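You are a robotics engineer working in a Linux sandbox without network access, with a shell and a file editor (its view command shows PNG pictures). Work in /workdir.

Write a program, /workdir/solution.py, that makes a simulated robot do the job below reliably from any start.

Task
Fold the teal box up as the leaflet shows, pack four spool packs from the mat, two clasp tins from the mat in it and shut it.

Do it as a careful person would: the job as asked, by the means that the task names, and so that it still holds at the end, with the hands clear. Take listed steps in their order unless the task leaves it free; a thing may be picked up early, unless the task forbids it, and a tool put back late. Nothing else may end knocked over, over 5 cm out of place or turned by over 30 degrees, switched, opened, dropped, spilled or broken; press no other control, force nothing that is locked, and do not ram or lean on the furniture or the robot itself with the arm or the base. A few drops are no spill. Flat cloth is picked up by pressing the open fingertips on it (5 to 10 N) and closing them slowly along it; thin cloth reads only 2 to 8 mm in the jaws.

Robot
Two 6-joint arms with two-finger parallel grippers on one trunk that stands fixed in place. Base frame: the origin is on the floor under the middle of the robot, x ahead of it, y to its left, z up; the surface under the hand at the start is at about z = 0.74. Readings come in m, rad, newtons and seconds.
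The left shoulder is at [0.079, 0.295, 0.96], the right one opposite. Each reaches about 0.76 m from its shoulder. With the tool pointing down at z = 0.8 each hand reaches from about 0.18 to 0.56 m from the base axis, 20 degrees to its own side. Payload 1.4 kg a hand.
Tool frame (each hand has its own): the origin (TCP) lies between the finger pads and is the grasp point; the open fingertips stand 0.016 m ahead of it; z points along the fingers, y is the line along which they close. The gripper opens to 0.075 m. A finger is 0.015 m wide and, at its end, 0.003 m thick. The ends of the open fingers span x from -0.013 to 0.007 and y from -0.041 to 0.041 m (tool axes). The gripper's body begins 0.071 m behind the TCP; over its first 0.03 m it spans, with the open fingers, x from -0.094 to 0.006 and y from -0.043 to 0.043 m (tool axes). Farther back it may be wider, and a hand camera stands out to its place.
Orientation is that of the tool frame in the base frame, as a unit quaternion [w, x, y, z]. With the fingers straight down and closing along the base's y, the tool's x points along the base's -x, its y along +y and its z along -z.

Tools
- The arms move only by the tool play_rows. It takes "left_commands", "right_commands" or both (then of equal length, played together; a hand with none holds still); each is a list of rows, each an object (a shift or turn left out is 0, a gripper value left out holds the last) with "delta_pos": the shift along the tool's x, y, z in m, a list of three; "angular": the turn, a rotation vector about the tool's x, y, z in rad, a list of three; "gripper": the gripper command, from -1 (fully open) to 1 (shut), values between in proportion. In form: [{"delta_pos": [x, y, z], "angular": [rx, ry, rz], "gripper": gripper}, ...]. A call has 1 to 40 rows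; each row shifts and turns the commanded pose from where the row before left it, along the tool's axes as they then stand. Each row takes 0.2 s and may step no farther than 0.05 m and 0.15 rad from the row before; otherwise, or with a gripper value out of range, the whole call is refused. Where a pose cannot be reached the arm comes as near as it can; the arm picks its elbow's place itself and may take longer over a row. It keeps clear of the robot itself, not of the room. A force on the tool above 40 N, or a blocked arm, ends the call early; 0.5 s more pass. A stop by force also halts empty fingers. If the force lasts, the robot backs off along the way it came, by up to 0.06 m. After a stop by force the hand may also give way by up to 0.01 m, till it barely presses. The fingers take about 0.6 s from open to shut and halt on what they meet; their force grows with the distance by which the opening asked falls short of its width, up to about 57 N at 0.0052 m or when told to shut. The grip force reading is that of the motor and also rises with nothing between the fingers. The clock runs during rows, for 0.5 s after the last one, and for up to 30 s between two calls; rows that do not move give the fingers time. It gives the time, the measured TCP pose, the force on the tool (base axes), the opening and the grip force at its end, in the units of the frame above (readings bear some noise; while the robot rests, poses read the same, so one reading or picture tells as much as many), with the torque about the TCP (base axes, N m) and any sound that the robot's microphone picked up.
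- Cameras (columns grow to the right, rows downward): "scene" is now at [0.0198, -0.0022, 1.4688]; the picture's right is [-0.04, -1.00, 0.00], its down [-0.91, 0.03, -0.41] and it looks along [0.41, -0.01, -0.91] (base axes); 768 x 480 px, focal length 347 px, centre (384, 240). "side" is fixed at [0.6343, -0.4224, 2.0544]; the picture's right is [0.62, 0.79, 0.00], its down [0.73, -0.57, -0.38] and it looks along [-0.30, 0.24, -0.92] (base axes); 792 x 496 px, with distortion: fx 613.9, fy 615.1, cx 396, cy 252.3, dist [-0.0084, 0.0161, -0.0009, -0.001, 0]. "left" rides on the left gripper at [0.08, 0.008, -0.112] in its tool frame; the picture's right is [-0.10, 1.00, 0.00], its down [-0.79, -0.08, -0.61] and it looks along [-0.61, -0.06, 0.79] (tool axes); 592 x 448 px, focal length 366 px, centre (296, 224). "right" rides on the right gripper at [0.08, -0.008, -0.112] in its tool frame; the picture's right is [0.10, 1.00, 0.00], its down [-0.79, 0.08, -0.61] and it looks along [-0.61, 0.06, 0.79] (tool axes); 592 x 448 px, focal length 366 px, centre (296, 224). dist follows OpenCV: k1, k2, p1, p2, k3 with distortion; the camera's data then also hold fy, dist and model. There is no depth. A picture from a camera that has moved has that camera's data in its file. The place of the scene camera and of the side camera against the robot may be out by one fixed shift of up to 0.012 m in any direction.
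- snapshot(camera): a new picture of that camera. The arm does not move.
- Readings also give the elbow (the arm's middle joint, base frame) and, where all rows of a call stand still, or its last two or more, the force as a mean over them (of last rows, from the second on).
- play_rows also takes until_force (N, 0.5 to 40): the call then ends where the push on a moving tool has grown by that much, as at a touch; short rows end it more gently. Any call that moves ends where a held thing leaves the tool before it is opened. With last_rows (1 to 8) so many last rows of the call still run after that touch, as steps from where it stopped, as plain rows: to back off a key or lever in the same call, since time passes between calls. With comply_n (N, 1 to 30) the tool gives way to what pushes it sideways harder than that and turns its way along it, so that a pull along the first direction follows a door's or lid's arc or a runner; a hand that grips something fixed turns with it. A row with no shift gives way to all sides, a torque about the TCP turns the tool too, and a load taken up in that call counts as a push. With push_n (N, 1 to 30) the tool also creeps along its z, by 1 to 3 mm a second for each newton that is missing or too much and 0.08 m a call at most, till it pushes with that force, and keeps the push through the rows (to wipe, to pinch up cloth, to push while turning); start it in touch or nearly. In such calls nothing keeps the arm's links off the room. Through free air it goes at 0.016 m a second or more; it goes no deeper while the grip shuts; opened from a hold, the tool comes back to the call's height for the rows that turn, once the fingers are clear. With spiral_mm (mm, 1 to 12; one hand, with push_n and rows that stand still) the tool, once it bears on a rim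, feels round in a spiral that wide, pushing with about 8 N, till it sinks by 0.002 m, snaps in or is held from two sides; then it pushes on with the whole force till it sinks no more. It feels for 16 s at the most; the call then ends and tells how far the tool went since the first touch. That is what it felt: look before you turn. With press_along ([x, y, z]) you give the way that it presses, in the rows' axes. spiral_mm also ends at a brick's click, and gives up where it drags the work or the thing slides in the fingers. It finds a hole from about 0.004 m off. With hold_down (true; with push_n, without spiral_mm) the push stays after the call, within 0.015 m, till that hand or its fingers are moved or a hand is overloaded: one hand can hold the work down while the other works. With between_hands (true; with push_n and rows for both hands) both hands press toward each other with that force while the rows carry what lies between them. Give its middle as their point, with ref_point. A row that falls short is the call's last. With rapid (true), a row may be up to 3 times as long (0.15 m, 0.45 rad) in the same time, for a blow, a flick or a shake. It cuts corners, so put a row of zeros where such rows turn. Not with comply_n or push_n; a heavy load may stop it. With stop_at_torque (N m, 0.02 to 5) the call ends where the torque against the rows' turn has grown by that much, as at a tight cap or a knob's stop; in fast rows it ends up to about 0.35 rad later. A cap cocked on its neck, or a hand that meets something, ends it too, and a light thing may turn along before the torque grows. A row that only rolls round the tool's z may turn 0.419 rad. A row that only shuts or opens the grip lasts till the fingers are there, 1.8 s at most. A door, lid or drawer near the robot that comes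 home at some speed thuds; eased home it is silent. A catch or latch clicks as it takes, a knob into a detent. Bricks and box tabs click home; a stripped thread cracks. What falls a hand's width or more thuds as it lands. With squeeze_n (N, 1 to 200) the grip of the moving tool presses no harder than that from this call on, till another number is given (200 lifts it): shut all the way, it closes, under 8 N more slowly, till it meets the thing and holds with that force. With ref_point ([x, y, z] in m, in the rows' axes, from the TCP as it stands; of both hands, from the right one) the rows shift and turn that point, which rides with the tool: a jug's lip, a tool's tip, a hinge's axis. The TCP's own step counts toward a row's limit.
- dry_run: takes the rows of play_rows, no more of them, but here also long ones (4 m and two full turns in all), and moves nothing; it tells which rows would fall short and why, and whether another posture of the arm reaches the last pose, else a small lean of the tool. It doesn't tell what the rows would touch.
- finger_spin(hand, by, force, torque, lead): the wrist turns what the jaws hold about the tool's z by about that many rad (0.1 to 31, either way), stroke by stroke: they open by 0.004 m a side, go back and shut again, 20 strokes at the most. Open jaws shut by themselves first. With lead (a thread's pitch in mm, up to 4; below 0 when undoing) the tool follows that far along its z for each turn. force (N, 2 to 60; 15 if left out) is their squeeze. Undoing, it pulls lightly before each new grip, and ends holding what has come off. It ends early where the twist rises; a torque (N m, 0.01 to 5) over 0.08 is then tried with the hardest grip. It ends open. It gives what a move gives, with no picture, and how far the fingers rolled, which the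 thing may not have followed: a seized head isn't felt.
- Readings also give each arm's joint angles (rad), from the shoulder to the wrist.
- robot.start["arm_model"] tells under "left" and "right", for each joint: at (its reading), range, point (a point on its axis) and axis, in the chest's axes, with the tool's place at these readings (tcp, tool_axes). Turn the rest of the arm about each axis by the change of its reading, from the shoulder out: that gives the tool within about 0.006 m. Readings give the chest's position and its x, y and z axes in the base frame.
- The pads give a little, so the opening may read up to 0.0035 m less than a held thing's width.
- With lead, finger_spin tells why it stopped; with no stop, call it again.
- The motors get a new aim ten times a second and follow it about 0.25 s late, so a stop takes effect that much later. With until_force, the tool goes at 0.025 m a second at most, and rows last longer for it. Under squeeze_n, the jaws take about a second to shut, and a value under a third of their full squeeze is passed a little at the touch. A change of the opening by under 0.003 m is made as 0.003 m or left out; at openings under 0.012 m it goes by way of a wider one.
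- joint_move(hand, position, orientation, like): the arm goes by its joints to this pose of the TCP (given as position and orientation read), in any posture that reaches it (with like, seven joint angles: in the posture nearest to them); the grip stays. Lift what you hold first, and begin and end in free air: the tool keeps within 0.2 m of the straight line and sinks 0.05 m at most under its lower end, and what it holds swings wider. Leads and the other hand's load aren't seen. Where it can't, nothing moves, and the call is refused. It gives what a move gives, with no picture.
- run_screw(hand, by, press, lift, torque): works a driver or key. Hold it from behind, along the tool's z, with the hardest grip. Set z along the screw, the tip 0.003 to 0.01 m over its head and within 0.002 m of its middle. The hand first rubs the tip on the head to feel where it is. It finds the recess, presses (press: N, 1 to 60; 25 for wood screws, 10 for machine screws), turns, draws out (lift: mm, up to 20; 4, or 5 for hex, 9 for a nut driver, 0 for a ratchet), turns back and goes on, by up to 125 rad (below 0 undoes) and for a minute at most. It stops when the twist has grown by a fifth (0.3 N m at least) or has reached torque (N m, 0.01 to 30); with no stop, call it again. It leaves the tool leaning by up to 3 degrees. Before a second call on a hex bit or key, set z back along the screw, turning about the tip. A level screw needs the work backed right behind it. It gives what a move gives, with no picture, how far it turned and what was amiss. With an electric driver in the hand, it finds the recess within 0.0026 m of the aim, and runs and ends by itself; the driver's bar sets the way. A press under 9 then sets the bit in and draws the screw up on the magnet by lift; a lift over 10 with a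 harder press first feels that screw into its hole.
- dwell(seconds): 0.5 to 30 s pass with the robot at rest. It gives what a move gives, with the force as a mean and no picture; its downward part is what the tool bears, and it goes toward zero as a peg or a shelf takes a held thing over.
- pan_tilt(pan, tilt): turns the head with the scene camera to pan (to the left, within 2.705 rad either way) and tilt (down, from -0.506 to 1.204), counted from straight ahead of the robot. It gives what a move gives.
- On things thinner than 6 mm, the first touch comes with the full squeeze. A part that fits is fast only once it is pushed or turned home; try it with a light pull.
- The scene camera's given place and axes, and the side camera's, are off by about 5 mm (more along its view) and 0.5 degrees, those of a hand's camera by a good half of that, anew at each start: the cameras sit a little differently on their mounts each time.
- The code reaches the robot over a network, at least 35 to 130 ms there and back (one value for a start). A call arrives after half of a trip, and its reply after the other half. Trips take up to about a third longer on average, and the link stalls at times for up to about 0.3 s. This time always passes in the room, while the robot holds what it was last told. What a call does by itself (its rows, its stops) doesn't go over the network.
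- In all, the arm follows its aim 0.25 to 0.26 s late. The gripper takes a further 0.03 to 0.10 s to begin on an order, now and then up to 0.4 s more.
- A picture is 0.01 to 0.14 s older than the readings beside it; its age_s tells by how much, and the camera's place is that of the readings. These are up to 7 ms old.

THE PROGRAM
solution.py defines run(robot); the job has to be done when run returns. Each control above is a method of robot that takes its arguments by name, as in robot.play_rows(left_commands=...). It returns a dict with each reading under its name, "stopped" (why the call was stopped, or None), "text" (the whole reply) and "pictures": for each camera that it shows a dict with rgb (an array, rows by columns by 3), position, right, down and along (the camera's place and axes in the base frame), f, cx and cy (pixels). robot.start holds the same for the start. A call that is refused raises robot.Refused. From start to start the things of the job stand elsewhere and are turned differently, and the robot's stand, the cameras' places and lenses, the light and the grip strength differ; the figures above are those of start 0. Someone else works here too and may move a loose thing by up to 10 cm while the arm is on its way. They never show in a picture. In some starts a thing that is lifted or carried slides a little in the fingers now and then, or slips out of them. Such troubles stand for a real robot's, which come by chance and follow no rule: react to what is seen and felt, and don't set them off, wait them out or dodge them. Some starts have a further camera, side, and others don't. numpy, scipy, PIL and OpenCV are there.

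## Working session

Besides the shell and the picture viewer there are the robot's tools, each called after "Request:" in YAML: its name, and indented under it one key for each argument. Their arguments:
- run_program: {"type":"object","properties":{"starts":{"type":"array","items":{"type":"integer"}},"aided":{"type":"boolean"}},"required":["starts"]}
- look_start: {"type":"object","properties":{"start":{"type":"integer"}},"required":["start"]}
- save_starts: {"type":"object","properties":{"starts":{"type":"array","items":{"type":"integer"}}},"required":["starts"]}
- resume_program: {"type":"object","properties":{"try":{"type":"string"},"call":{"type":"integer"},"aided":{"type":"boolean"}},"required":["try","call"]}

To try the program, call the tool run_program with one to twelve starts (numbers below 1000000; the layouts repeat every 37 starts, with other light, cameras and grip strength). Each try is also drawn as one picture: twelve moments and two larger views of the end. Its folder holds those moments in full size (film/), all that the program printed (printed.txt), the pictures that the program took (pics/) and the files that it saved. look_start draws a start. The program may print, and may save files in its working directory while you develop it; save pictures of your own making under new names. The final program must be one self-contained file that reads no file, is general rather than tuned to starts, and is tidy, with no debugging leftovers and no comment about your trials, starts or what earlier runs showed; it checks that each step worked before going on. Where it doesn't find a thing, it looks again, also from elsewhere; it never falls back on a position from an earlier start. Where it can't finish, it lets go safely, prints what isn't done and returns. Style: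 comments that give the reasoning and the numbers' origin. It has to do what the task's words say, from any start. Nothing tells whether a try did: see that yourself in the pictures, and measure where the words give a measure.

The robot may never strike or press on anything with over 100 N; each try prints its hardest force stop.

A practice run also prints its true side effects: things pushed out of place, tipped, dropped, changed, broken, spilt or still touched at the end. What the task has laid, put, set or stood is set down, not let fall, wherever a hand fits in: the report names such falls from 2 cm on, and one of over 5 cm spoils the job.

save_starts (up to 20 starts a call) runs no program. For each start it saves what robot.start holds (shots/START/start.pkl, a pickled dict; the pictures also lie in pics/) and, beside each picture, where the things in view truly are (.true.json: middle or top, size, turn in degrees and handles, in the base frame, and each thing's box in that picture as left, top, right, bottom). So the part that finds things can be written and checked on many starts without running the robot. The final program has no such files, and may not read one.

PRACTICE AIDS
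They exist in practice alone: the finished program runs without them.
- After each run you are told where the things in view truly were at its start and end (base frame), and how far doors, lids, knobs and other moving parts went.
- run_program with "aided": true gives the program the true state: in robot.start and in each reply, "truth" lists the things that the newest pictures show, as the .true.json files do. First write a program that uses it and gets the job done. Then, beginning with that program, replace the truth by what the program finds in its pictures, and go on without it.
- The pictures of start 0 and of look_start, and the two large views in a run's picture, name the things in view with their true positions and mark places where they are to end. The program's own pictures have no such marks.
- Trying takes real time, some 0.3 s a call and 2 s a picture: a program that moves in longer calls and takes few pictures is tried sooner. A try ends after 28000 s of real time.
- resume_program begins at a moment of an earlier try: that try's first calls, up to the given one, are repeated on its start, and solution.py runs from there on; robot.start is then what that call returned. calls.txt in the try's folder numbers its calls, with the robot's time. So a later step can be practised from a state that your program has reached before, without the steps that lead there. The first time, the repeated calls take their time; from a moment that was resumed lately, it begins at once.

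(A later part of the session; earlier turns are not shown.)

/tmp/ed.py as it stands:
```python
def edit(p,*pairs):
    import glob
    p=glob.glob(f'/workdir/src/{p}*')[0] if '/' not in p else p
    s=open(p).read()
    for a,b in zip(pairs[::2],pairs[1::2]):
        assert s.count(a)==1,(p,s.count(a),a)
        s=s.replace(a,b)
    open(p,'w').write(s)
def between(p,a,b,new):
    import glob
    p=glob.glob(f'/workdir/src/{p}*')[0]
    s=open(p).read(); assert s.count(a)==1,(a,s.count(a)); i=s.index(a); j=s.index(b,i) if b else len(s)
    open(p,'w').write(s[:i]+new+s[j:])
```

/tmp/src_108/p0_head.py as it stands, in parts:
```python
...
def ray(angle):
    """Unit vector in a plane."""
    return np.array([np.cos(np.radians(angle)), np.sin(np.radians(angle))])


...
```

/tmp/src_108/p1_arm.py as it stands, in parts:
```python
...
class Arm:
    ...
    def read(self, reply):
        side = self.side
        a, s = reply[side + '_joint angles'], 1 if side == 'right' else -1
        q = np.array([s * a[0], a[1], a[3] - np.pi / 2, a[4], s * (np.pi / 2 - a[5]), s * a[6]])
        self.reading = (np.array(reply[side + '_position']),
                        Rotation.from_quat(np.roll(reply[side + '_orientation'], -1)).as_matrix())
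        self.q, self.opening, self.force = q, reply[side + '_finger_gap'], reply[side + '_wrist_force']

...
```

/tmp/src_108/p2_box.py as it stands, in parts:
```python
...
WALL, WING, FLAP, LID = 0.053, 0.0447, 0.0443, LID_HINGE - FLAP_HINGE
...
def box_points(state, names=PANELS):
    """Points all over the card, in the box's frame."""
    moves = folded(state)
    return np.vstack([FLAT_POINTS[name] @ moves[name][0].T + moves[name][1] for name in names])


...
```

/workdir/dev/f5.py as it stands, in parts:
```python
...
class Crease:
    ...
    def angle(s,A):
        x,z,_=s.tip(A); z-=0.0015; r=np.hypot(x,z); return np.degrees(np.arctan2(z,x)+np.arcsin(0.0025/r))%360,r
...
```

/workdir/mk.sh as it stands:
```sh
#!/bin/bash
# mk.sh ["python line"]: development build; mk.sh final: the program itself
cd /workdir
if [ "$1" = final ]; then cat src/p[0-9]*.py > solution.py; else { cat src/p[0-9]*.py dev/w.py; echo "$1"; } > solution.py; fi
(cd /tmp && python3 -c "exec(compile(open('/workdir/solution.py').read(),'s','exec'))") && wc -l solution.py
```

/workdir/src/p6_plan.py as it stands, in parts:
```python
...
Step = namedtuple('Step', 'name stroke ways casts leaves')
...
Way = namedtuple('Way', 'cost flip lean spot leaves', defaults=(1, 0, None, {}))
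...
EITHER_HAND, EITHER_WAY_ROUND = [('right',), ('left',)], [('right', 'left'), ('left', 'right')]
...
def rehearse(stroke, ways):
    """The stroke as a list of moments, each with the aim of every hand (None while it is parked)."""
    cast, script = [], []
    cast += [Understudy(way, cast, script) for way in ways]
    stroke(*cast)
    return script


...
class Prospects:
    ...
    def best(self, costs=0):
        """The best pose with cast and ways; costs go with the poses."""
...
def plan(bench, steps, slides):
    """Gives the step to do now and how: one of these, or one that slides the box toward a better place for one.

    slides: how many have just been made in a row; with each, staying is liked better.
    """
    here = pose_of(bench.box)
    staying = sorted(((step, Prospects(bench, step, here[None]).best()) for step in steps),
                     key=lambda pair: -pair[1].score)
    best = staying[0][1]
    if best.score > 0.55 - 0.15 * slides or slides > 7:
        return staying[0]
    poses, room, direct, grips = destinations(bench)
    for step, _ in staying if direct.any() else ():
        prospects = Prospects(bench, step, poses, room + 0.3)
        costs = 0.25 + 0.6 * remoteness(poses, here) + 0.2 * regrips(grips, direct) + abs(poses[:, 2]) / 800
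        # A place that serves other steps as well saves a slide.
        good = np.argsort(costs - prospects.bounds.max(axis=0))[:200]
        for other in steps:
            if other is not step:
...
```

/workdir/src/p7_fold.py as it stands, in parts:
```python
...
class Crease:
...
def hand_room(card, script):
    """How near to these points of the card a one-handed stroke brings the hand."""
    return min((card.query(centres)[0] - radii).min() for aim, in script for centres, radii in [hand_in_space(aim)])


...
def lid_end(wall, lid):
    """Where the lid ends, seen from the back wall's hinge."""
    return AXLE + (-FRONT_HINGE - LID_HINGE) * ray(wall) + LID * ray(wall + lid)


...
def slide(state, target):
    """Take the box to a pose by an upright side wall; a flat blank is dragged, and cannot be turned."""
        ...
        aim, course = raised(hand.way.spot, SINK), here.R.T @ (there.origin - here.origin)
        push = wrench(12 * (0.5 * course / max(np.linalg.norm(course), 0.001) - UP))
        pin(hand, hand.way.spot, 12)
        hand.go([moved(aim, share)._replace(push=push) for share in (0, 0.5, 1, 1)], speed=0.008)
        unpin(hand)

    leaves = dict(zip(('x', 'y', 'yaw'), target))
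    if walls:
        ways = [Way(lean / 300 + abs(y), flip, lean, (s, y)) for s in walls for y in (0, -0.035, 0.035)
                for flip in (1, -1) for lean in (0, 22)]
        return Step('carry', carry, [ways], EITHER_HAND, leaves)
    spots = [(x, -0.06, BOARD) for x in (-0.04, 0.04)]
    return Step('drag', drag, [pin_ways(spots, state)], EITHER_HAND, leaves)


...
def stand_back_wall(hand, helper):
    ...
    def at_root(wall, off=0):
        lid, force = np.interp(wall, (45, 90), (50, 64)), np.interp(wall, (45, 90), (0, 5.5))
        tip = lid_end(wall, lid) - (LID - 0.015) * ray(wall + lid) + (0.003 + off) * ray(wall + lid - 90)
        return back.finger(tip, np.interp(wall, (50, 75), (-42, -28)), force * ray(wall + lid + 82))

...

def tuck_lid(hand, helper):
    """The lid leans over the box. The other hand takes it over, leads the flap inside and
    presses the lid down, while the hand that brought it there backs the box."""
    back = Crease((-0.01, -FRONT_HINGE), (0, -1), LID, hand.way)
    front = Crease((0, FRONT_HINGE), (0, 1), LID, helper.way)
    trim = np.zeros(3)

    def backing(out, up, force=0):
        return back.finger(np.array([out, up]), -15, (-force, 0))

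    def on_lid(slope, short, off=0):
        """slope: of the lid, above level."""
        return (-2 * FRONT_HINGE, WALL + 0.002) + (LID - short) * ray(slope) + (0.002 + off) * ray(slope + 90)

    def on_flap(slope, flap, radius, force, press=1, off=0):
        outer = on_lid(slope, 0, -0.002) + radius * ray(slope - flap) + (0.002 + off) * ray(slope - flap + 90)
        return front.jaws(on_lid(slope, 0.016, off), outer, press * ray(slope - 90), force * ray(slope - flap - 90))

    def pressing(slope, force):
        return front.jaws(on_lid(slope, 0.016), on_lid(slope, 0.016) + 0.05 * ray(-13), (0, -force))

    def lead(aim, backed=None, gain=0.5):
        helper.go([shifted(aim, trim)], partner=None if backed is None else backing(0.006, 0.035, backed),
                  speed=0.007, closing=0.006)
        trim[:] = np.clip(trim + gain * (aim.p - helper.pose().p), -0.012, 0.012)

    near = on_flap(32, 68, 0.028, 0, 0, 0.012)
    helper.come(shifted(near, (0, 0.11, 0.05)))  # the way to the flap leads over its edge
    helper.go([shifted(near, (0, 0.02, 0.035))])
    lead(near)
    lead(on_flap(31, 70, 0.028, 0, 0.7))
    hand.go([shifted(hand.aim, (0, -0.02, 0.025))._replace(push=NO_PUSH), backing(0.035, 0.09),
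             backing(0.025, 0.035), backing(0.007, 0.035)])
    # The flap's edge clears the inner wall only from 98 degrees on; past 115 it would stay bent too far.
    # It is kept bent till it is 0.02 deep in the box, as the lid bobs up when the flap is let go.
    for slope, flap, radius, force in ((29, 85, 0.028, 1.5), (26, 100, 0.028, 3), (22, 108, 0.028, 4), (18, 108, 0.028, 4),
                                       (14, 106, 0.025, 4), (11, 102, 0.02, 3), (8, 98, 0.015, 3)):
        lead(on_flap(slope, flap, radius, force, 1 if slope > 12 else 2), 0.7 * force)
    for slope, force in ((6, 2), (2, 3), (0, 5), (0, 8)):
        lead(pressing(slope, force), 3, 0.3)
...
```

```bash
cd /workdir; cat > /tmp/e2.py <<'E'
exec(open('/tmp/ed.py').read())
edit('p7', """        ways = [Way(lean / 300 + abs(y), flip, lean, (s, y)) for s in walls for y in (0, -0.035, 0.035)
                for flip in (1, -1) for lean in (0, 22)]
        return Step('carry', carry, [ways], EITHER_HAND, leaves)
""", """        ways = [Way(lean / 300 + abs(y), flip, lean, (end, y)) for end in walls for y in (0, -0.035, 0.035)
                for flip in (1, -1) for lean in (0, 22)]
        if state['back wall'] > 15:  # the lid may stand in the way, even of all grips
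            lid = cKDTree(box_points(state, ['lid', 'flap', 'near wing', 'far wing']))
            ways = [way for way in ways if hand_room(lid, rehearse(carry, [way])[:3]) > 0.008]
        return Step('carry', carry, [ways], EITHER_HAND, leaves)
""", """        lid, force = np.interp(wall, (45, 90), (50, 64)), np.interp(wall, (45, 90), (0, 5.5))
        tip = lid_end(wall, lid) - (LID - 0.015) * ray(wall + lid) + (0.003 + off) * ray(wall + lid - 90)
""", """        lid, force = np.interp(wall, (45, 90), (50, 60)), np.interp(wall, (45, 90), (0, 5))
        tip = lid_end(wall, lid) - (LID - 0.008) * ray(wall + lid) + (0.003 + off) * ray(wall + lid - 90)
""", """def tuck_lid(hand, helper):
    \"\"\"The lid leans over the box. The other hand takes it over, leads the flap inside and
    presses the lid down, while the hand that brought it there backs the box.\"\"\"
""", """def tuck_lid(hand, helper, bent):
    \"\"\"The lid leans over the box, its flap bent by that angle. The other hand takes it over, leads
    the flap inside and presses the lid down, while the hand that brought it there backs the box.\"\"\"
""", """    trim = np.zeros(3)

    def backing(""", """    trim, lack = np.zeros(3), np.clip(56 - bent, 0, 12) / 12

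    def backing(""", """        outer = on_lid(slope, 0, -0.002) + radius""", """        # On a flap that is too straight the finger slides toward the crease, so it sets out nearer the edge.
        radius += lack * np.interp(slope, (14, 26), (0, 0.011))
        outer = on_lid(slope, 0, -0.002) + radius""", """    near = on_flap(32, 68, 0.028, 0, 0, 0.012)
""", """    near = on_flap(32, 68 - 14 * lack, 0.028, 0, 0, 0.012)
""", """    lead(on_flap(31, 70, 0.028, 0, 0.7))
""", """    lead(on_flap(31, 70 - 8 * lack, 0.028, lack, 0.7))
""", """        tuck_lid(hand, helper)
""", """        tuck_lid(hand, helper, state['flap'])
""")
edit('p6', """    if best.score > 0.55 - 0.15 * slides or slides > 7:
""", """    if best.score > 0.55 - 0.15 * slides or slides > 7 or not slide(bench.box, here).ways[0]:
""")
E
python3 /tmp/e2.py; ./mk.sh final; cat dev/simall.sh; sed -n 70,100p dev/sim.py
```

```text
2475 solution.py
#!/bin/bash
cd /workdir; python3 dev/sim.py $(seq 0 2 36) > /tmp/w/simA.txt 2>&1 &
python3 dev/sim.py $(seq 1 2 36) > /tmp/w/simB.txt 2>&1; wait
    try:
        for st in STAGES[2:]: st(b)
        b.box={**b.box,'back wall':49,'lid':51,'flap':50}; shut(b)
    except (GiveUp,Setback) as e: res='FAIL '+str(e)
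    open(f'/tmp/w/sim{n}.txt','w').write('\n'.join(S['log'])+'\n')
    print(n,res,'edge %.3f'%b.edge,'steps,slides,relays',S['n'],'worst',S['worst'],'bad',sum(l[0]=='!' for l in S['log']),'rows',S['rows'],'cpu %.0f'%(time.process_time()-t0),flush=True)
if __name__=='__main__':
    for n in sys.argv[1:]: go(int(n))
```

```bash
cd /workdir; sed -i "s/'back wall':49,'lid':51,'flap':50/'back wall':49,'lid':51,'flap':45/" dev/sim.py; (timeout 560 python3 dev/sim.py 12 29 26 27 0 4 8 20 33 > /tmp/w/simA.txt 2>&1 & timeout 560 python3 dev/sim.py 1 3 7 10 14 17 22 31 35 > /tmp/w/simB.txt 2>&1; wait); cat /tmp/w/simA.txt /tmp/w/simB.txt
```

```text
12 ok edge 0.192 steps,slides,relays [27, 8, 2] worst (0.99, 'flap') bad 0 rows 6027 cpu 64
29 ok edge 0.382 steps,slides,relays [27, 13, 4] worst (0.74, 'lid') bad 0 rows 6766 cpu 57
26 ok edge 0.330 steps,slides,relays [27, 12, 3] worst (0.1, 'near wing') bad 0 rows 6311 cpu 49
27 ok edge 0.316 steps,slides,relays [27, 10, 3] worst (1.02, 'far back ear') bad 0 rows 6310 cpu 71
0 ok edge 0.183 steps,slides,relays [26, 9, 1] worst (0.62, 'near wall') bad 0 rows 5843 cpu 47
4 ok edge 0.235 steps,slides,relays [27, 9, 1] worst (0.57, 'near wall') bad 0 rows 5912 cpu 47
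8 ok edge 0.328 steps,slides,relays [27, 10, 2] worst (0.62, 'far back ear') bad 0 rows 6186 cpu 67
20 ok edge 0.330 steps,slides,relays [27, 10, 2] worst (0.62, 'far back ear') bad 0 rows 6199 cpu 65
33 ok edge 0.232 steps,slides,relays [26, 10, 1] worst (1.06, 'far front ear') bad 0 rows 5905 cpu 43
1 ok edge 0.280 steps,slides,relays [27, 12, 0] worst (0.86, 'far front ear') bad 0 rows 6198 cpu 47
3 ok edge 0.199 steps,slides,relays [27, 10, 2] worst (0.81, 'far back ear') bad 0 rows 6156 cpu 48
7 ok edge 0.279 steps,slides,relays [27, 10, 0] worst (0.64, 'near wing') bad 0 rows 5911 cpu 37
10 ok edge 0.231 steps,slides,relays [27, 8, 1] worst (0.73, 'far front ear') bad 0 rows 5904 cpu 52
14 ok edge 0.282 steps,slides,relays [27, 8, 2] worst (0.62, 'far back ear') bad 0 rows 5991 cpu 61
17 ok edge 0.333 steps,slides,relays [27, 10, 3] worst (0.62, 'far back ear') bad 0 rows 6294 cpu 65
22 ok edge 0.339 steps,slides,relays [26, 12, 2] worst (0.85, 'near wing') bad 0 rows 6335 cpu 75
31 ok edge 0.185 steps,slides,relays [27, 10, 1] worst (0.64, 'far front ear') bad 0 rows 6066 cpu 45
35 ok edge 0.188 steps,slides,relays [27, 8, 0] worst (0.93, 'front wall') bad 0 rows 5733 cpu 42
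```

```bash
cd /workdir; for r in runs/10[567]_*; do n=${r##*start}; n=${n%%_*}; echo -n "${r#runs/}(L$((n%37)),$(grep -c 'PRINT DONE' $r/log.txt)) "; done; echo; ./mk.sh "CAP=3600; SABOTAGE=range(0,10000,3)"; rm -rf /tmp/src_109; cp -r src /tmp/src_109; df -h /workdir | tail -1
```

```text
105_start4(L4,) 106_start0(L0,0) 106_start13(L13,0) 106_start40(L3,0) 106_start41(L4,0) 106_start43(L6,0) 106_start44(L7,0) 106_start57(L20,0) 106_start59(L22,0) 106_start63(L26,0) 106_start66(L29,0) 106_start68(L31,0) 106_start9(L9,0) 107_start0(L0,1) 107_start38(L1,1) 107_start39(L2,1) 107_start41(L4,0) 107_start42(L5,1) 107_start45(L8,1) 107_start48(L11,1) 107_start49(L12,0) 107_start53(L16,0) 107_start54(L17,0) 107_start56(L19,1) 107_start61(L24,1) 
2576 solution.py
/dev/vda        252G  6.4G   75G   8% /grep: runs/105_start4/log.txt: No such file or directory
```

Request:
run_program:
  starts: [103,86,78,90,101,89,99,102,104,107,110,87]
  aided: true

```text
start 103: the program ran to its end; ended at 819 s after 291 calls; force stops 0; side effects: none; picture: runs/109_start103/film.png
truly, at the start (base frame, m): teal box middle [0.528, -0.12, 0.741], turned 168.0 degrees; spool pack middle [0.486, 0.271, 0.759], turned -101.0 degrees; teal box inside top [0.528, -0.122, 0.743], turned 168.0 degrees; spool pack middle [0.547, 0.157, 0.759], turned -99.0 degrees; spool pack middle [0.462, 0.18, 0.759], turned -110.0 degrees; spool pack middle [0.571, 0.248, 0.759], turned -107.0 degrees; clasp tin middle [0.656, 0.225, 0.756], turned -105.0 degrees; clasp tin middle [0.632, 0.135, 0.756], turned -105.0 degrees; teal box right side middle [0.407, -0.095, 0.741], turned to -0.0 degrees (shut 90.0, open 0.0); teal box right back ear middle [0.385, -0.205, 0.741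], turned to 0.0 degrees (shut 90.0, open 0.0); teal box right front ear middle [0.43, 0.015, 0.741], turned to -0.0 degrees (shut 90.0, open 0.0); teal box back wall middle [0.505, -0.231, 0.741], turned to -0.0 degrees (shut 90.0, open 0.0); teal box front wall middle [0.551, -0.009, 0.741], turned to -0.0 degrees (shut 90.0, open 0.0); teal box right lid wing middle [0.373, -0.317, 0.741], turned to 0.0 degrees (shut 90.0, open 0.0); teal box wall top middle [0.557, 0.02, 0.741], turned to -0.0 degrees (shut 90.0, open 0.0); teal box inner wall middle [0.563, 0.049, 0.741], turned to -0.0 degrees (shut 90.0, open 0.0)
truly, at the end (base frame, m): teal box middle [0.46, -0.188, 0.742], turned 163.0 degrees; spool pack middle [0.486, 0.271, 0.759], turned -101.0 degrees; teal box inside top [0.46, -0.189, 0.743], turned 163.0 degrees; spool pack middle [0.547, 0.157, 0.759], turned -99.0 degrees; spool pack middle [0.462, 0.18, 0.759], turned -110.0 degrees; spool pack middle [0.571, 0.248, 0.759], turned -107.0 degrees; clasp tin middle [0.656, 0.225, 0.756], turned -105.0 degrees; clasp tin middle [0.632, 0.135, 0.756], turned -105.0 degrees; teal box lid flap middle [0.367, -0.499, 0.742], turned to 0.0 degrees (shut 90.0, open 0.0); teal box right lid wing middle [0.288, -0.371, 0.741], turned to -0.0 degrees (shut 90.0, open 0.0); teal box lid middle [0.397, -0.4, 0.741], turned to -0.0 degrees (shut 90.0, open 0.0); teal box right back ear middle [0.37, -0.248, 0.77], turned to 90.2 degrees (shut 90.0, open 0.0); teal box left lid wing middle [0.503, -0.435, 0.742], turned to 0.1 degrees (shut 90.0, open 0.0); teal box back wall middle [0.428, -0.296, 0.741], turned to 0.0 degrees (shut 90.0, open 0.0); teal box left back ear middle [0.503, -0.287, 0.77], turned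 to 91.1 degrees (shut 90.0, open 0.0)
truly, parts that move: teal box right side turns from 90 (shut) to 0 (open) degrees: -0 at the start, -0 to 148.2 on the way, 86.2 at the end; teal box right back ear turns from 90 (shut) to 0 (open) degrees: 0 at the start, -27.8 to 154.1 on the way, 90.2 at the end; teal box right front ear turns from 90 (shut) to 0 (open) degrees: -0 at the start, -27.8 to 154.8 on the way, 90.6 at the end; teal box back wall turns from 90 (shut) to 0 (open) degrees: -0 at the start, -0.4 to 0.3 on the way, 0 at the end; teal box front wall turns from 90 (shut) to 0 (open) degrees: -0 at the start, -1.3 to 0.6 on the way, -0 at the end; teal box right lid wing turns from 90 (shut) to 0 (open) degrees: 0 at the start, 0 to 0 on the way, -0 at the end; teal box wall top turns from 90 (shut) to 0 (open) degrees: -0 at the start, -0.3 to 0.5 on the way, -0.3 at the end; teal box inner wall turns from 90 (shut) to 0 (open) degrees: -0 at the start, -0.1 to 0.7 on the way, 0.3 at the end
291 Not done: the ears are not folded in.
d fW2 fW4 d fW4 fW6 d fW8 fW21 fW87 c nW10 nW26 nW85 c nbe92 nfe90 c fbe92 | [460 -193 -16] fW=88 nW=85 ffe=-14 nfe=92 fbe=92 nbe=91 1185s

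start 86: the program ran to its end; ended at 2289 s after 845 calls; force stops 0; side effects: none; picture: runs/109_start86/film.png
truly, at the start (base frame, m): teal box middle [0.421, -0.184, 0.741], turned 159.0 degrees; spool pack middle [0.546, 0.2, 0.759], turned 95.0 degrees; teal box inside top [0.421, -0.186, 0.743], turned 159.0 degrees; spool pack middle [0.563, 0.107, 0.759], turned 104.0 degrees; spool pack middle [0.459, 0.184, 0.759], turned 106.0 degrees; spool pack middle [0.476, 0.091, 0.759], turned 98.0 degrees; clasp tin middle [0.389, 0.075, 0.756], turned 100.0 degrees; clasp tin middle [0.372, 0.168, 0.756], turned 100.0 degrees; mat middle [0.468, 0.138, 0.742], turned 100.0 degrees; teal box right side middle [0.306, -0.141, 0.741], turned to -0.0 degrees (shut 90.0, open 0.0); teal box right front ear middle [0.346, -0.035, 0.741], turned to -0.0 degrees (shut 90.0, open 0.0); teal box right back ear middle [0.266, -0.246, 0.741], turned to 0.0 degrees (shut 90.0, open 0.0); teal box front wall middle [0.462, -0.079, 0.741], turned to -0.0 degrees (shut 90.0, open 0.0); teal box back wall middle [0.381, -0.29, 0.741], turned to -0.0 degrees (shut 90.0, open 0.0); teal box wall top middle [0.472, -0.051, 0.741], turned to -0.0 degrees (shut 90.0, open 0.0); teal box inner wall middle [0.483, -0.023, 0.741], turned to -0.0 degrees (shut 90.0, open 0.0)
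truly, at the end (base frame, m): teal box middle [0.386, -0.127, 0.741], turned -179.0 degrees; spool pack middle [0.427, -0.185, 0.757], turned -178.0 degrees; teal box inside top [0.386, -0.128, 0.743], turned -179.0 degrees; spool pack middle [0.347, -0.186, 0.757], turned 180.0 degrees; spool pack middle [0.35, -0.137, 0.757], turned -2.0 degrees; spool pack middle [0.432, -0.14, 0.757], turned 2.0 degrees; clasp tin middle [0.425, -0.085, 0.754], turned 113.0 degrees; clasp tin middle [0.345, -0.09, 0.754], turned 92.0 degrees; teal box right back ear middle [0.32, -0.211, 0.768], turned to 89.6 degrees (shut 90.0, open 0.0); teal box back wall middle [0.388, -0.214, 0.768], turned to 87.8 degrees (shut 90.0, open 0.0)
truly, parts that move: teal box right side turns from 90 (shut) to 0 (open) degrees: -0 at the start, -0 to 150.1 on the way, 89.2 at the end; teal box right front ear turns from 90 (shut) to 0 (open) degrees: -0 at the start, -34.7 to 154.9 on the way, 89.6 at the end; teal box right back ear turns from 90 (shut) to 0 (open) degrees: 0 at the start, -35.1 to 154 on the way, 89.6 at the end; teal box front wall turns from 90 (shut) to 0 (open) degrees: -0 at the start, -1.9 to 91.3 on the way, 89.5 at the end; teal box back wall turns from 90 (shut) to 0 (open) degrees: -0 at the start, -0.6 to 90.5 on the way, 87.8 at the end; teal box wall top turns from 90 (shut) to 0 (open) degrees: -0 at the start, -0.3 to 98.6 on the way, 89.8 at the end; teal box inner wall turns from 90 (shut) to 0 (open) degrees: -0 at the start, -1.3 to 108.8 on the way, 89.4 at the end; teal box lid flap turns from 90 (shut) to 0 (open) degrees: 0 at the start, 0 to 107.2 on the way, 85.2 at the end
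430 inner wall: the left hand cannot reach [ 0.436 -0.135  0.752]
845 DONE
d nW18 nW62 c fW3 fW5 c fW5 nW88 fW5 c fW21 fW88 c nbe93 nfe87 c ffe89 c fbe93 c wt13 c FW45 FW49 c iw-9 c FW52 iw97 t c ng11 ng26 c fg10 fg25 fg89 fg93 c ng84 fl21 fl51 fl60 ng87 c BW29 il ir il ir il il ir il c lid88 | [391 -138 1] fW=90 nW=90 ffe=90 nfe=90 fbe=90 nbe=90 FW=90 wt=83 iw=97 BW=91 lid=88 fl=82 fg=89 ng=89 3003s

start 78: the program ran to its end; ended at 1978 s after 711 calls; force stops 0; side effects: none; picture: runs/109_start78/film.png
truly, at the start (base frame, m): teal box middle [0.399, -0.215, 0.741], turned -170.0 degrees; spool pack middle [0.409, 0.11, 0.759], turned -88.0 degrees; teal box inside top [0.399, -0.216, 0.743], turned -170.0 degrees; spool pack middle [0.328, 0.21, 0.759], turned -90.0 degrees; spool pack middle [0.416, 0.204, 0.759], turned -96.0 degrees; spool pack middle [0.322, 0.116, 0.759], turned -99.0 degrees; clasp tin middle [0.497, 0.105, 0.756], turned -94.0 degrees; clasp tin middle [0.503, 0.199, 0.756], turned -94.0 degrees; teal box right front ear middle [0.258, -0.126, 0.741], turned to -0.0 degrees (shut 90.0, open 0.0); teal box inner wall middle [0.368, -0.045, 0.741], turned to -0.0 degrees (shut 90.0, open 0.0); teal box wall top middle [0.373, -0.074, 0.741], turned to -0.0 degrees (shut 90.0, open 0.0); mat middle [0.413, 0.157, 0.742], turned -94.0 degrees; teal box front wall middle [0.378, -0.103, 0.741], turned to -0.0 degrees (shut 90.0, open 0.0); teal box right side middle [0.278, -0.237, 0.741], turned to 0.0 degrees (shut 90.0, open 0.0); teal box left front ear middle [0.5, -0.082, 0.741], turned to -0.0 degrees (shut 90.0, open 0.0); teal box left side middle [0.52, -0.193, 0.741], turned to 0.0 degrees (shut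 90.0, open 0.0)
truly, at the end (base frame, m): teal box middle [0.464, -0.058, 0.741], turned 171.0 degrees; spool pack middle [0.416, -0.112, 0.757], turned 171.0 degrees; spool pack middle [0.493, -0.12, 0.757], turned 172.0 degrees; spool pack middle [0.504, -0.073, 0.757], turned 172.0 degrees; spool pack middle [0.423, -0.062, 0.757], turned 172.0 degrees; clasp tin middle [0.513, -0.028, 0.754], turned -100.0 degrees; clasp tin middle [0.426, -0.018, 0.754], turned -177.0 degrees; mat middle [0.413, 0.157, 0.742], turned -94.0 degrees
truly, parts that move: teal box right front ear turns from 90 (shut) to 0 (open) degrees: -0 at the start, -30.4 to 154 on the way, 89.6 at the end; teal box inner wall turns from 90 (shut) to 0 (open) degrees: -0 at the start, -0.1 to 110.1 on the way, 89.2 at the end; teal box wall top turns from 90 (shut) to 0 (open) degrees: -0 at the start, -0.4 to 98.6 on the way, 90.1 at the end; teal box front wall turns from 90 (shut) to 0 (open) degrees: -0 at the start, -2.2 to 90.5 on the way, 89.5 at the end; teal box right side turns from 90 (shut) to 0 (open) degrees: 0 at the start, 0 to 148.9 on the way, 89.7 at the end; teal box left front ear turns from 90 (shut) to 0 (open) degrees: -0 at the start, -34 to 154.5 on the way, 89.6 at the end; teal box left side turns from 90 (shut) to 0 (open) degrees: 0 at the start, 0 to 149.9 on the way, 90.4 at the end; teal box right lid wing turns from 90 (shut) to 0 (open) degrees: 0 at the start, 0 to 150.7 on the way, 88.5 at the end
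364 inner wall: the left hand cannot reach [ 0.382 -0.151  0.752]
711 DONE
nW6 nW22 nW67 fW5 fW7 c fW22 fW87 c nW85 fbe92 c nbe91 nfe87 c ffe89 wt35 c FW53 c iw68 c iw97 t ng7 ng24 fg9 fg26 fg89 c ng83 ng83 c fg93 fl10 fl22 fl65 BW29 ir ir il il il il c lid90 | [460 -57 -8] fW=90 nW=90 ffe=90 nfe=90 fbe=90 nbe=90 FW=90 wt=83 iw=97 BW=90 lid=90 fl=87 fg=89 ng=89 2800s

start 90: the program ran to its end; ended at 1935 s after 715 calls; force stops 1, the hardest at 40 N; side effects: none; picture: runs/109_start90/film.png
truly, at the start (base frame, m): teal box middle [0.532, -0.23, 0.741], turned 155.0 degrees; spool pack middle [0.422, 0.094, 0.759], turned -97.0 degrees; teal box inside top [0.531, -0.231, 0.743], turned 155.0 degrees; spool pack middle [0.513, 0.185, 0.759], turned -94.0 degrees; spool pack middle [0.51, 0.091, 0.759], turned -86.0 degrees; spool pack middle [0.425, 0.187, 0.759], turned -88.0 degrees; clasp tin middle [0.601, 0.182, 0.756], turned -92.0 degrees; clasp tin middle [0.598, 0.088, 0.756], turned -92.0 degrees; teal box right side middle [0.42, -0.177, 0.741], turned to 0.0 degrees (shut 90.0, open 0.0); teal box right front ear middle [0.468, -0.076, 0.741], turned to -0.0 degrees (shut 90.0, open 0.0); teal box right back ear middle [0.372, -0.279, 0.741], turned to 0.0 degrees (shut 90.0, open 0.0); teal box right lid wing middle [0.334, -0.385, 0.741], turned to 0.0 degrees (shut 90.0, open 0.0); teal box front wall middle [0.58, -0.127, 0.741], turned to -0.0 degrees (shut 90.0, open 0.0); mat middle [0.512, 0.138, 0.742], turned -92.0 degrees; teal box wall top middle [0.593, -0.1, 0.741], turned to -0.0 degrees (shut 90.0, open 0.0); teal box back wall middle [0.483, -0.332, 0.741], turned to -0.0 degrees (shut 90.0, open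 0.0)
truly, at the end (base frame, m): teal box middle [0.468, -0.081, 0.741], turned -173.0 degrees; spool pack middle [0.434, -0.143, 0.757], turned -172.0 degrees; teal box inside top [0.468, -0.083, 0.743], turned -173.0 degrees; spool pack middle [0.512, -0.128, 0.757], turned -172.0 degrees; spool pack middle [0.432, -0.097, 0.757], turned -172.0 degrees; spool pack middle [0.512, -0.082, 0.757], turned -172.0 degrees; clasp tin middle [0.425, -0.049, 0.754], turned -166.0 degrees; clasp tin middle [0.503, -0.039, 0.754], turned -88.0 degrees
truly, parts that move: teal box right side turns from 90 (shut) to 0 (open) degrees: 0 at the start, 0 to 147.5 on the way, 90 at the end; teal box right front ear turns from 90 (shut) to 0 (open) degrees: -0 at the start, -26.8 to 154 on the way, 89.6 at the end; teal box right back ear turns from 90 (shut) to 0 (open) degrees: 0 at the start, -27.1 to 154.8 on the way, 89.7 at the end; teal box right lid wing turns from 90 (shut) to 0 (open) degrees: 0 at the start, 0 to 150.7 on the way, 88.1 at the end; teal box front wall turns from 90 (shut) to 0 (open) degrees: -0 at the start, -1 to 90.6 on the way, 89.5 at the end; teal box wall top turns from 90 (shut) to 0 (open) degrees: -0 at the start, -0.3 to 98.5 on the way, 81.1 at the end; teal box back wall turns from 90 (shut) to 0 (open) degrees: -0 at the start, -1.4 to 90.4 on the way, 88.2 at the end; teal box lid flap turns from 90 (shut) to 0 (open) degrees: 0 at the start, 0 to 113.6 on the way, 85.8 at the end
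431 far wing: stopped in row 2 (right hand): the force on the tool passed its limit at 40 N (the readings are from
607 spool pack: the spool pack seems to have been moved
644 clasp tin: the clasp tin seems to have been moved
715 DONE
nW18 nW59 c nW84 c fW6 fW20 fW88 nbe95 c nfe85 c ffe88 c fbe88 c wt33 c FW50 c iw97 c ng12 ng25 c fg8 fg16 fg26 fg89 fg92 c ng85 c fl6 fl21 fl65 c BW30 ir il ir il il il il il il ir lid90 | [462 -81 7] fW=90 nW=90 ffe=90 nfe=90 fbe=90 nbe=90 FW=90 wt=83 iw=97 BW=92 lid=90 fl=87 fg=89 ng=89 2632s

start 101: the program ran to its end; ended at 1971 s after 720 calls; force stops 0; side effects: none; picture: runs/109_start101/film.png
truly, at the start (base frame, m): teal box middle [0.532, -0.217, 0.741], turned 155.0 degrees; spool pack middle [0.516, 0.119, 0.759], turned 78.0 degrees; teal box inside top [0.531, -0.218, 0.743], turned 155.0 degrees; spool pack middle [0.618, 0.197, 0.759], turned 75.0 degrees; spool pack middle [0.602, 0.104, 0.759], turned 84.0 degrees; spool pack middle [0.531, 0.212, 0.759], turned 86.0 degrees; clasp tin middle [0.445, 0.226, 0.756], turned 80.0 degrees; clasp tin middle [0.429, 0.134, 0.756], turned 80.0 degrees; teal box right side middle [0.421, -0.164, 0.741], turned to 0.0 degrees (shut 90.0, open 0.0); teal box right front ear middle [0.468, -0.063, 0.741], turned to -0.0 degrees (shut 90.0, open 0.0); teal box right back ear middle [0.373, -0.266, 0.741], turned to 0.0 degrees (shut 90.0, open 0.0); teal box front wall middle [0.58, -0.114, 0.741], turned to -0.0 degrees (shut 90.0, open 0.0); teal box right lid wing middle [0.335, -0.372, 0.741], turned to 0.0 degrees (shut 90.0, open 0.0); teal box back wall middle [0.484, -0.319, 0.741], turned to -0.0 degrees (shut 90.0, open 0.0); teal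 box wall top middle [0.593, -0.087, 0.741], turned to -0.0 degrees (shut 90.0, open 0.0); teal box inner wall middle [0.605, -0.06, 0.741], turned to -0.0 degrees (shut 90.0, open 0.0)
truly, at the end (base frame, m): teal box middle [0.471, -0.098, 0.741], turned -173.0 degrees; spool pack middle [0.439, -0.162, 0.757], turned -174.0 degrees; spool pack middle [0.517, -0.153, 0.757], turned -172.0 degrees; spool pack middle [0.434, -0.118, 0.757], turned 7.0 degrees; spool pack middle [0.513, -0.109, 0.757], turned -172.0 degrees; clasp tin middle [0.427, -0.063, 0.754], turned 73.0 degrees; clasp tin middle [0.505, -0.055, 0.754], turned 134.0 degrees; teal box right back ear middle [0.413, -0.189, 0.768], turned to 89.6 degrees (shut 90.0, open 0.0)
truly, parts that move: teal box right side turns from 90 (shut) to 0 (open) degrees: 0 at the start, 0 to 147.8 on the way, 89.7 at the end; teal box right front ear turns from 90 (shut) to 0 (open) degrees: -0 at the start, -27.7 to 154.9 on the way, 89.6 at the end; teal box right back ear turns from 90 (shut) to 0 (open) degrees: 0 at the start, -27.8 to 153.6 on the way, 89.6 at the end; teal box front wall turns from 90 (shut) to 0 (open) degrees: -0 at the start, -0.9 to 90.6 on the way, 89.5 at the end; teal box right lid wing turns from 90 (shut) to 0 (open) degrees: 0 at the start, 0 to 151.5 on the way, 88.1 at the end; teal box back wall turns from 90 (shut) to 0 (open) degrees: -0 at the start, -1.6 to 90.5 on the way, 87.2 at the end; teal box wall top turns from 90 (shut) to 0 (open) degrees: -0 at the start, -0.3 to 98.4 on the way, 81 at the end; teal box inner wall turns from 90 (shut) to 0 (open) degrees: -0 at the start, -0.1 to 108.4 on the way, 98.1 at the end
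640 clasp tin: the clasp tin seems to have been moved
720 DONE
nW9 nW24 nW64 c nW85 c fW6 fW24 fW88 nbe92 c nfe88 c ffe89 c fbe92 c wt27 c FW51 c iw97 c ng11 ng25 c fg9 fg21 fg89 fg93 c ng87 c fl5 fl23 fl65 c BW31 il ir il ir il il ir il il ir lid86 lid91 | [468 -106 6] fW=90 nW=90 ffe=90 nfe=90 fbe=90 nbe=90 FW=90 wt=83 iw=97 BW=91 lid=91 fl=87 fg=89 ng=89 2583s

start 89: the program ran to its end; ended at 2075 s after 753 calls; force stops 1, the hardest at 40 N; side effects: none; picture: runs/109_start89/film.png
truly, at the start (base frame, m): teal box middle [0.407, -0.151, 0.741], turned -179.0 degrees; spool pack middle [0.447, 0.251, 0.759], turned -88.0 degrees; teal box inside top [0.407, -0.153, 0.743], turned -179.0 degrees; spool pack middle [0.453, 0.157, 0.759], turned -80.0 degrees; spool pack middle [0.359, 0.245, 0.759], turned -82.0 degrees; spool pack middle [0.366, 0.151, 0.759], turned -91.0 degrees; clasp tin middle [0.535, 0.257, 0.756], turned -86.0 degrees; clasp tin middle [0.541, 0.163, 0.756], turned -86.0 degrees; teal box right front ear middle [0.282, -0.04, 0.741], turned to -0.0 degrees (shut 90.0, open 0.0); teal box right side middle [0.283, -0.152, 0.741], turned to 0.0 degrees (shut 90.0, open 0.0); teal box front wall middle [0.405, -0.038, 0.741], turned to -0.0 degrees (shut 90.0, open 0.0); teal box wall top middle [0.405, -0.008, 0.741], turned to -0.0 degrees (shut 90.0, open 0.0); teal box inner wall middle [0.405, 0.022, 0.741], turned to -0.0 degrees (shut 90.0, open 0.0); mat middle [0.45, 0.204, 0.742], turned -86.0 degrees; teal box right back ear middle [0.285, -0.265, 0.741], turned to 0.0 degrees (shut 90.0, open 0.0); teal box left front ear middle [0.528, -0.037, 0.741], turned to -0.0 degrees (shut 90.0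, open 0.0)
truly, at the end (base frame, m): teal box middle [0.382, -0.147, 0.741], turned -180.0 degrees; spool pack middle [0.421, -0.207, 0.757], turned 2.0 degrees; teal box inside top [0.382, -0.149, 0.743], turned -180.0 degrees; spool pack middle [0.345, -0.205, 0.757], turned 179.0 degrees; spool pack middle [0.423, -0.162, 0.757], turned -178.0 degrees; spool pack middle [0.341, -0.155, 0.757], turned 174.0 degrees; clasp tin middle [0.34, -0.108, 0.754], turned -110.0 degrees; clasp tin middle [0.42, -0.107, 0.754], turned -148.0 degrees; teal box right back ear middle [0.315, -0.23, 0.768], turned to 91.3 degrees (shut 90.0, open 0.0); teal box back wall middle [0.383, -0.234, 0.768], turned to 89.1 degrees (shut 90.0, open 0.0); mat middle [0.45, 0.204, 0.742], turned -86.0 degrees; teal box left back ear middle [0.45, -0.231, 0.768], turned to 89.6 degrees (shut 90.0, open 0.0); teal box right lid wing middle [0.29, -0.151, 0.77], turned to 88.1 degrees (shut 90.0, open 0.0); teal box right side middle [0.286, -0.148, 0.768], turned to 89.6 degrees (shut 90.0, open 0.0)
truly, parts that move: teal box right front ear turns from 90 (shut) to 0 (open) degrees: -0 at the start, -31.6 to 154.8 on the way, 89.6 at the end; teal box right side turns from 90 (shut) to 0 (open) degrees: 0 at the start, 0 to 149.3 on the way, 89.6 at the end; teal box front wall turns from 90 (shut) to 0 (open) degrees: -0 at the start, -1.5 to 90.5 on the way, 89.5 at the end; teal box wall top turns from 90 (shut) to 0 (open) degrees: -0 at the start, -0.3 to 98.5 on the way, 80.7 at the end; teal box inner wall turns from 90 (shut) to 0 (open) degrees: -0 at the start, -0.4 to 107.9 on the way, 98.4 at the end; teal box right back ear turns from 90 (shut) to 0 (open) degrees: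 0 at the start, -32 to 154 on the way, 91.3 at the end; teal box left front ear turns from 90 (shut) to 0 (open) degrees: -0 at the start, -35.1 to 154.3 on the way, 89.6 at the end; teal box right lid wing turns from 90 (shut) to 0 (open) degrees: 0 at the start, 0 to 150.3 on the way, 88.1 at the end
375 near wing: stopped in row 2 (right hand): the force on the tool passed its limit at 40 N (the readings are fro
619 clasp tin: the clasp tin seems to have been moved
753 DONE
nW6 nW20 nW65 c fW10 fW26 fW88 nW84 c nbe92 fbe92 nfe88 c ffe90 c wt29 c FW51 c iw97 ng9 ng9 ng24 c fg11 fg25 fg91 c ng86 c fl16 fl26 fl61 BW34 il ir ir il il il il ir ir c lid49 lid51 lid90 | [383 -152 -0] fW=90 nW=90 ffe=90 nfe=90 fbe=90 nbe=90 FW=90 wt=83 iw=97 BW=92 lid=90 fl=87 fg=89 ng=89 2748s

start 99: the program ran to its end; ended at 2724 s after 995 calls; force stops 0; side effects: none; picture: runs/109_start99/film.png
truly, at the start (base frame, m): teal box middle [0.427, -0.149, 0.741], turned 157.0 degrees; spool pack middle [0.403, 0.181, 0.759], turned -78.0 degrees; teal box inside top [0.427, -0.15, 0.743], turned 157.0 degrees; spool pack middle [0.394, 0.274, 0.759], turned -86.0 degrees; spool pack middle [0.306, 0.266, 0.759], turned -80.0 degrees; spool pack middle [0.316, 0.172, 0.759], turned -89.0 degrees; clasp tin middle [0.491, 0.19, 0.756], turned -84.0 degrees; clasp tin middle [0.481, 0.283, 0.756], turned -84.0 degrees; teal box right front ear middle [0.358, 0.003, 0.741], turned to -0.0 degrees (shut 90.0, open 0.0); mat middle [0.399, 0.228, 0.742], turned -84.0 degrees; teal box right side middle [0.314, -0.101, 0.741], turned to 0.0 degrees (shut 90.0, open 0.0); teal box right back ear middle [0.27, -0.204, 0.741], turned to 0.0 degrees (shut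 90.0, open 0.0); teal box front wall middle [0.471, -0.045, 0.741], turned to -0.0 degrees (shut 90.0, open 0.0); teal box wall top middle [0.483, -0.017, 0.741], turned to -0.0 degrees (shut 90.0, open 0.0); teal box inner wall middle [0.495, 0.01, 0.741], turned to -0.0 degrees (shut 90.0, open 0.0); teal box back wall middle [0.383, -0.253, 0.741], turned to -0.0 degrees (shut 90.0, open 0.0)
truly, at the end (base frame, m): teal box middle [0.441, -0.071, 0.741], turned 153.0 degrees; spool pack middle [0.403, 0.181, 0.759], turned -78.0 degrees; teal box inside top [0.44, -0.072, 0.743], turned 153.0 degrees; spool pack middle [0.394, 0.274, 0.759], turned -86.0 degrees; spool pack middle [0.306, 0.266, 0.759], turned -80.0 degrees; spool pack middle [0.316, 0.172, 0.759], turned -89.0 degrees; clasp tin middle [0.491, 0.19, 0.756], turned -84.0 degrees; clasp tin middle [0.481, 0.283, 0.756], turned -84.0 degrees; teal box lid flap middle [0.293, -0.36, 0.742], turned to 0.2 degrees (shut 90.0, open 0.0); mat middle [0.399, 0.228, 0.742], turned -84.0 degrees; teal box lid middle [0.34, -0.268, 0.741], turned to 0.0 degrees (shut 90.0, open 0.0); teal box left lid wing middle [0.439, -0.322, 0.742], turned to 1.1 degrees (shut 90.0, open 0.0); teal box right lid wing middle [0.238, -0.219, 0.742], turned to 0.3 degrees (shut 90.0, open 0.0)
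truly, parts that move: teal box right front ear turns from 90 (shut) to 0 (open) degrees: -0 at the start, -34.5 to 155 on the way, 88.6 at the end; teal box right side turns from 90 (shut) to 0 (open) degrees: 0 at the start, 0 to 149.9 on the way, 87.9 at the end; teal box right back ear turns from 90 (shut) to 0 (open) degrees: 0 at the start, -34.9 to 153.5 on the way, 86.6 at the end; teal box front wall turns from 90 (shut) to 0 (open) degrees: -0 at the start, -1.1 to 90.5 on the way, 52 at the end; teal box wall top turns from 90 (shut) to 0 (open) degrees: -0 at the start, -6.9 to 98.6 on the way, 20.4 at the end; teal box inner wall turns from 90 (shut) to 0 (open) degrees: -0 at the start, -0 to 124.2 on the way, 74 at the end; teal box back wall turns from 90 (shut) to 0 (open) degrees: -0 at the start, -1.3 to 0.4 on the way, 0.1 at the end; teal box lid flap turns from 90 (shut) to 0 (open) degrees: 0 at the start, 0 to 0.2 on the way, 0.2 at the end
353 inner wall: the left hand cannot reach [ 0.405 -0.151  0.752]
995 Not done: time cap.
nW18 nW65 c nW86 c fW2 fW8 fW21 fW87 c nbe93 nfe87 c fbe88 ffe89 c wt40 c FW50 c iw4 c iw17 iw12 iw15 c iw8 iw6 c iw94 iw89 iw104 c iw89 iw94 iw98 c iw74 iw88 iw98 c iw79 | [443 -72 -27] fW=89 nW=86 ffe=95 nfe=87 fbe=85 nbe=86 FW=48 wt=51 iw=79 3760s

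start 102: the program ran to its end; ended at 1811 s after 650 calls; force stops 1, the hardest at 40 N; side effects: none; picture: runs/109_start102/film.png
truly, at the start (base frame, m): teal box middle [0.41, -0.137, 0.741], turned 169.0 degrees; spool pack middle [0.342, 0.245, 0.759], turned -83.0 degrees; teal box inside top [0.41, -0.139, 0.743], turned 169.0 degrees; spool pack middle [0.347, 0.151, 0.759], turned -92.0 degrees; spool pack middle [0.43, 0.249, 0.759], turned -89.0 degrees; spool pack middle [0.435, 0.155, 0.759], turned -81.0 degrees; clasp tin middle [0.523, 0.16, 0.756], turned -87.0 degrees; clasp tin middle [0.518, 0.254, 0.756], turned -87.0 degrees; teal box right side middle [0.29, -0.113, 0.741], turned to 0.0 degrees (shut 90.0, open 0.0); teal box right front ear middle [0.312, -0.003, 0.741], turned to -0.0 degrees (shut 90.0, open 0.0); teal box front wall middle [0.433, -0.026, 0.741], turned to -0.0 degrees (shut 90.0, open 0.0); teal box right back ear middle [0.268, -0.223, 0.741], turned to 0.0 degrees (shut 90.0, open 0.0); teal box wall top middle [0.439, 0.003, 0.741], turned to -0.0 degrees (shut 90.0, open 0.0); teal box back wall middle [0.388, -0.248, 0.741], turned to -0.0 degrees (shut 90.0, open 0.0); mat middle [0.433, 0.202, 0.742], turned -87.0 degrees; teal box inner wall middle [0.445, 0.032, 0.741], turned to -0.0 degrees (shut 90.0, open 0.0)
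truly, at the end (base frame, m): teal box middle [0.381, -0.127, 0.741], turned 180.0 degrees; spool pack middle [0.419, -0.183, 0.757], turned 178.0 degrees; teal box inside top [0.381, -0.128, 0.743], turned 180.0 degrees; spool pack middle [0.34, -0.185, 0.757], turned -1.0 degrees; spool pack middle [0.34, -0.134, 0.757], turned 177.0 degrees; spool pack middle [0.421, -0.138, 0.757], turned 179.0 degrees; clasp tin middle [0.427, -0.084, 0.754], turned -112.0 degrees; clasp tin middle [0.339, -0.09, 0.754], turned -168.0 degrees; teal box right back ear middle [0.313, -0.209, 0.768], turned to 90.5 degrees (shut 90.0, open 0.0); teal box back wall middle [0.38, -0.214, 0.768], turned to 88.6 degrees (shut 90.0, open 0.0); mat middle [0.433, 0.202, 0.742], turned -87.0 degrees; teal box left back ear middle [0.448, -0.211, 0.768], turned to 89.5 degrees (shut 90.0, open 0.0)
truly, parts that move: teal box right side turns from 90 (shut) to 0 (open) degrees: 0 at the start, 0 to 149.2 on the way, 89.2 at the end; teal box right front ear turns from 90 (shut) to 0 (open) degrees: -0 at the start, -31.3 to 155.4 on the way, 89.6 at the end; teal box front wall turns from 90 (shut) to 0 (open) degrees: -0 at the start, -1.4 to 90.5 on the way, 89.5 at the end; teal box right back ear turns from 90 (shut) to 0 (open) degrees: 0 at the start, -31.7 to 153.6 on the way, 90.5 at the end; teal box wall top turns from 90 (shut) to 0 (open) degrees: -0 at the start, -0.3 to 98.4 on the way, 90.5 at the end; teal box back wall turns from 90 (shut) to 0 (open) degrees: -0 at the start, -1.6 to 90.5 on the way, 88.6 at the end; teal box inner wall turns from 90 (shut) to 0 (open) degrees: -0 at the start, -0 to 109.4 on the way, 88.7 at the end; teal box lid flap turns from 90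 (shut) to 0 (open) degrees: 0 at the start, 0 to 111.6 on the way, 86.2 at the end
364 near wing: stopped in row 2 (right hand): the force on the tool passed its limit at 40 N (the readings are fro
650 DONE
nW8 nW24 nW67 c nW86 c fW9 fW20 fW87 fbe92 c nbe91 nfe89 ffe89 wt32 c FW49 c iw97 t ng-0 ng5 ng20 fg9 fg26 fg89 c ng84 fl21 ng89 fl63 c BW36 ir il ir il il il il c lid90 | [387 -136 -1] fW=90 nW=90 ffe=90 nfe=90 fbe=90 nbe=90 FW=90 wt=83 iw=97 BW=91 lid=90 fl=87 fg=89 ng=89 2392s

start 104: the program ran to its end; ended at 2216 s after 825 calls; force stops 0; side effects: none; picture: runs/109_start104/film.png
truly, at the start (base frame, m): teal box middle [0.466, -0.22, 0.741], turned -170.0 degrees; spool pack middle [0.482, 0.144, 0.759], turned -101.0 degrees; teal box inside top [0.466, -0.222, 0.743], turned -170.0 degrees; spool pack middle [0.381, 0.065, 0.759], turned -104.0 degrees; spool pack middle [0.395, 0.158, 0.759], turned -95.0 degrees; spool pack middle [0.468, 0.051, 0.759], turned -93.0 degrees; clasp tin middle [0.555, 0.038, 0.756], turned -99.0 degrees; clasp tin middle [0.569, 0.131, 0.756], turned -99.0 degrees; teal box right front ear middle [0.325, -0.132, 0.741], turned to -0.0 degrees (shut 90.0, open 0.0); teal box right side middle [0.344, -0.242, 0.741], turned to 0.0 degrees (shut 90.0, open 0.0); teal box wall top middle [0.44, -0.079, 0.741], turned to -0.0 degrees (shut 90.0, open 0.0); teal box front wall middle [0.445, -0.109, 0.741], turned to -0.0 degrees (shut 90.0, open 0.0); teal box inner wall middle [0.435, -0.051, 0.741], turned to -0.0 degrees (shut 90.0, open 0.0); teal box right back ear middle [0.365, -0.353, 0.741], turned to 0.0 degrees (shut 90.0, open 0.0); teal box left front ear middle [0.567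, -0.088, 0.741], turned to -0.0 degrees (shut 90.0, open 0.0); mat middle [0.475, 0.098, 0.742], turned -99.0 degrees
truly, at the end (base frame, m): teal box middle [0.387, -0.146, 0.741], turned 179.0 degrees; spool pack middle [0.346, -0.205, 0.757], turned -1.0 degrees; teal box inside top [0.387, -0.147, 0.743], turned 179.0 degrees; spool pack middle [0.425, -0.206, 0.757], turned 179.0 degrees; spool pack middle [0.425, -0.157, 0.757], turned 179.0 degrees; spool pack middle [0.348, -0.15, 0.757], turned 176.0 degrees; clasp tin middle [0.43, -0.102, 0.754], turned -47.0 degrees; clasp tin middle [0.348, -0.106, 0.754], turned 147.0 degrees; teal box right back ear middle [0.319, -0.228, 0.768], turned to 89.5 degrees (shut 90.0, open 0.0); teal box back wall middle [0.386, -0.233, 0.768], turned to 87.7 degrees (shut 90.0, open 0.0); teal box left back ear middle [0.453, -0.23, 0.768], turned to 89.5 degrees (shut 90.0, open 0.0); teal box right lid wing middle [0.295, -0.149, 0.77], turned to 88.1 degrees (shut 90.0, open 0.0); teal box right side middle [0.291, -0.144, 0.768], turned to 89.7 degrees (shut 90.0, open 0.0)
truly, parts that move: teal box right front ear turns from 90 (shut) to 0 (open) degrees: -0 at the start, -35.8 to 154.7 on the way, 89.6 at the end; teal box right side turns from 90 (shut) to 0 (open) degrees: 0 at the start, 0 to 150.2 on the way, 89.7 at the end; teal box wall top turns from 90 (shut) to 0 (open) degrees: -0 at the start, -0.2 to 98.5 on the way, 80.2 at the end; teal box front wall turns from 90 (shut) to 0 (open) degrees: -0 at the start, -1.8 to 90.6 on the way, 89.6 at the end; teal box inner wall turns from 90 (shut) to 0 (open) degrees: -0 at the start, -0.5 to 110.3 on the way, 98.9 at the end; teal box right back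 ear turns from 90 (shut) to 0 (open) degrees: 0 at the start, -36.2 to 154.7 on the way, 89.5 at the end; teal box left front ear turns from 90 (shut) to 0 (open) degrees: -0 at the start, -35.6 to 154.5 on the way, 89.6 at the end; teal box right lid wing turns from 90 (shut) to 0 (open) degrees: 0 at the start, 0 to 150.8 on the way, 88.1 at the end
361 inner wall: stopped in row 2 (left hand): the held thing left the tool; the commanded pose is now the measured
674 spool pack: the spool pack seems to have been moved
686 spool pack: the spool pack is not squarely in the jaws
709 spool pack: the spool pack seems to have been moved
760 clasp tin: the clasp tin seems to have been moved
825 DONE
d nW6 nW22 nW66 c nW88 fW7 fW24 fW88 c nbe91 ffe90 nfe91 c fbe92 c wt31 c FW52 c iw97 t t iw97 c t c t fg7 fg25 fg88 fg92 c ng7 ng23 c ng85 c fl8 fl23 fl65 BW28 ir ir il il ir il il ir il ir ir c lid93 | [380 -135 -1] fW=90 nW=90 ffe=90 nfe=90 fbe=90 nbe=90 FW=90 wt=83 iw=97 BW=89 lid=93 fl=87 fg=89 ng=89 2880s

start 107: the program ran to its end; ended at 1881 s after 684 calls; force stops 1, the hardest at 40 N; side effects: none; picture: runs/109_start107/film.png
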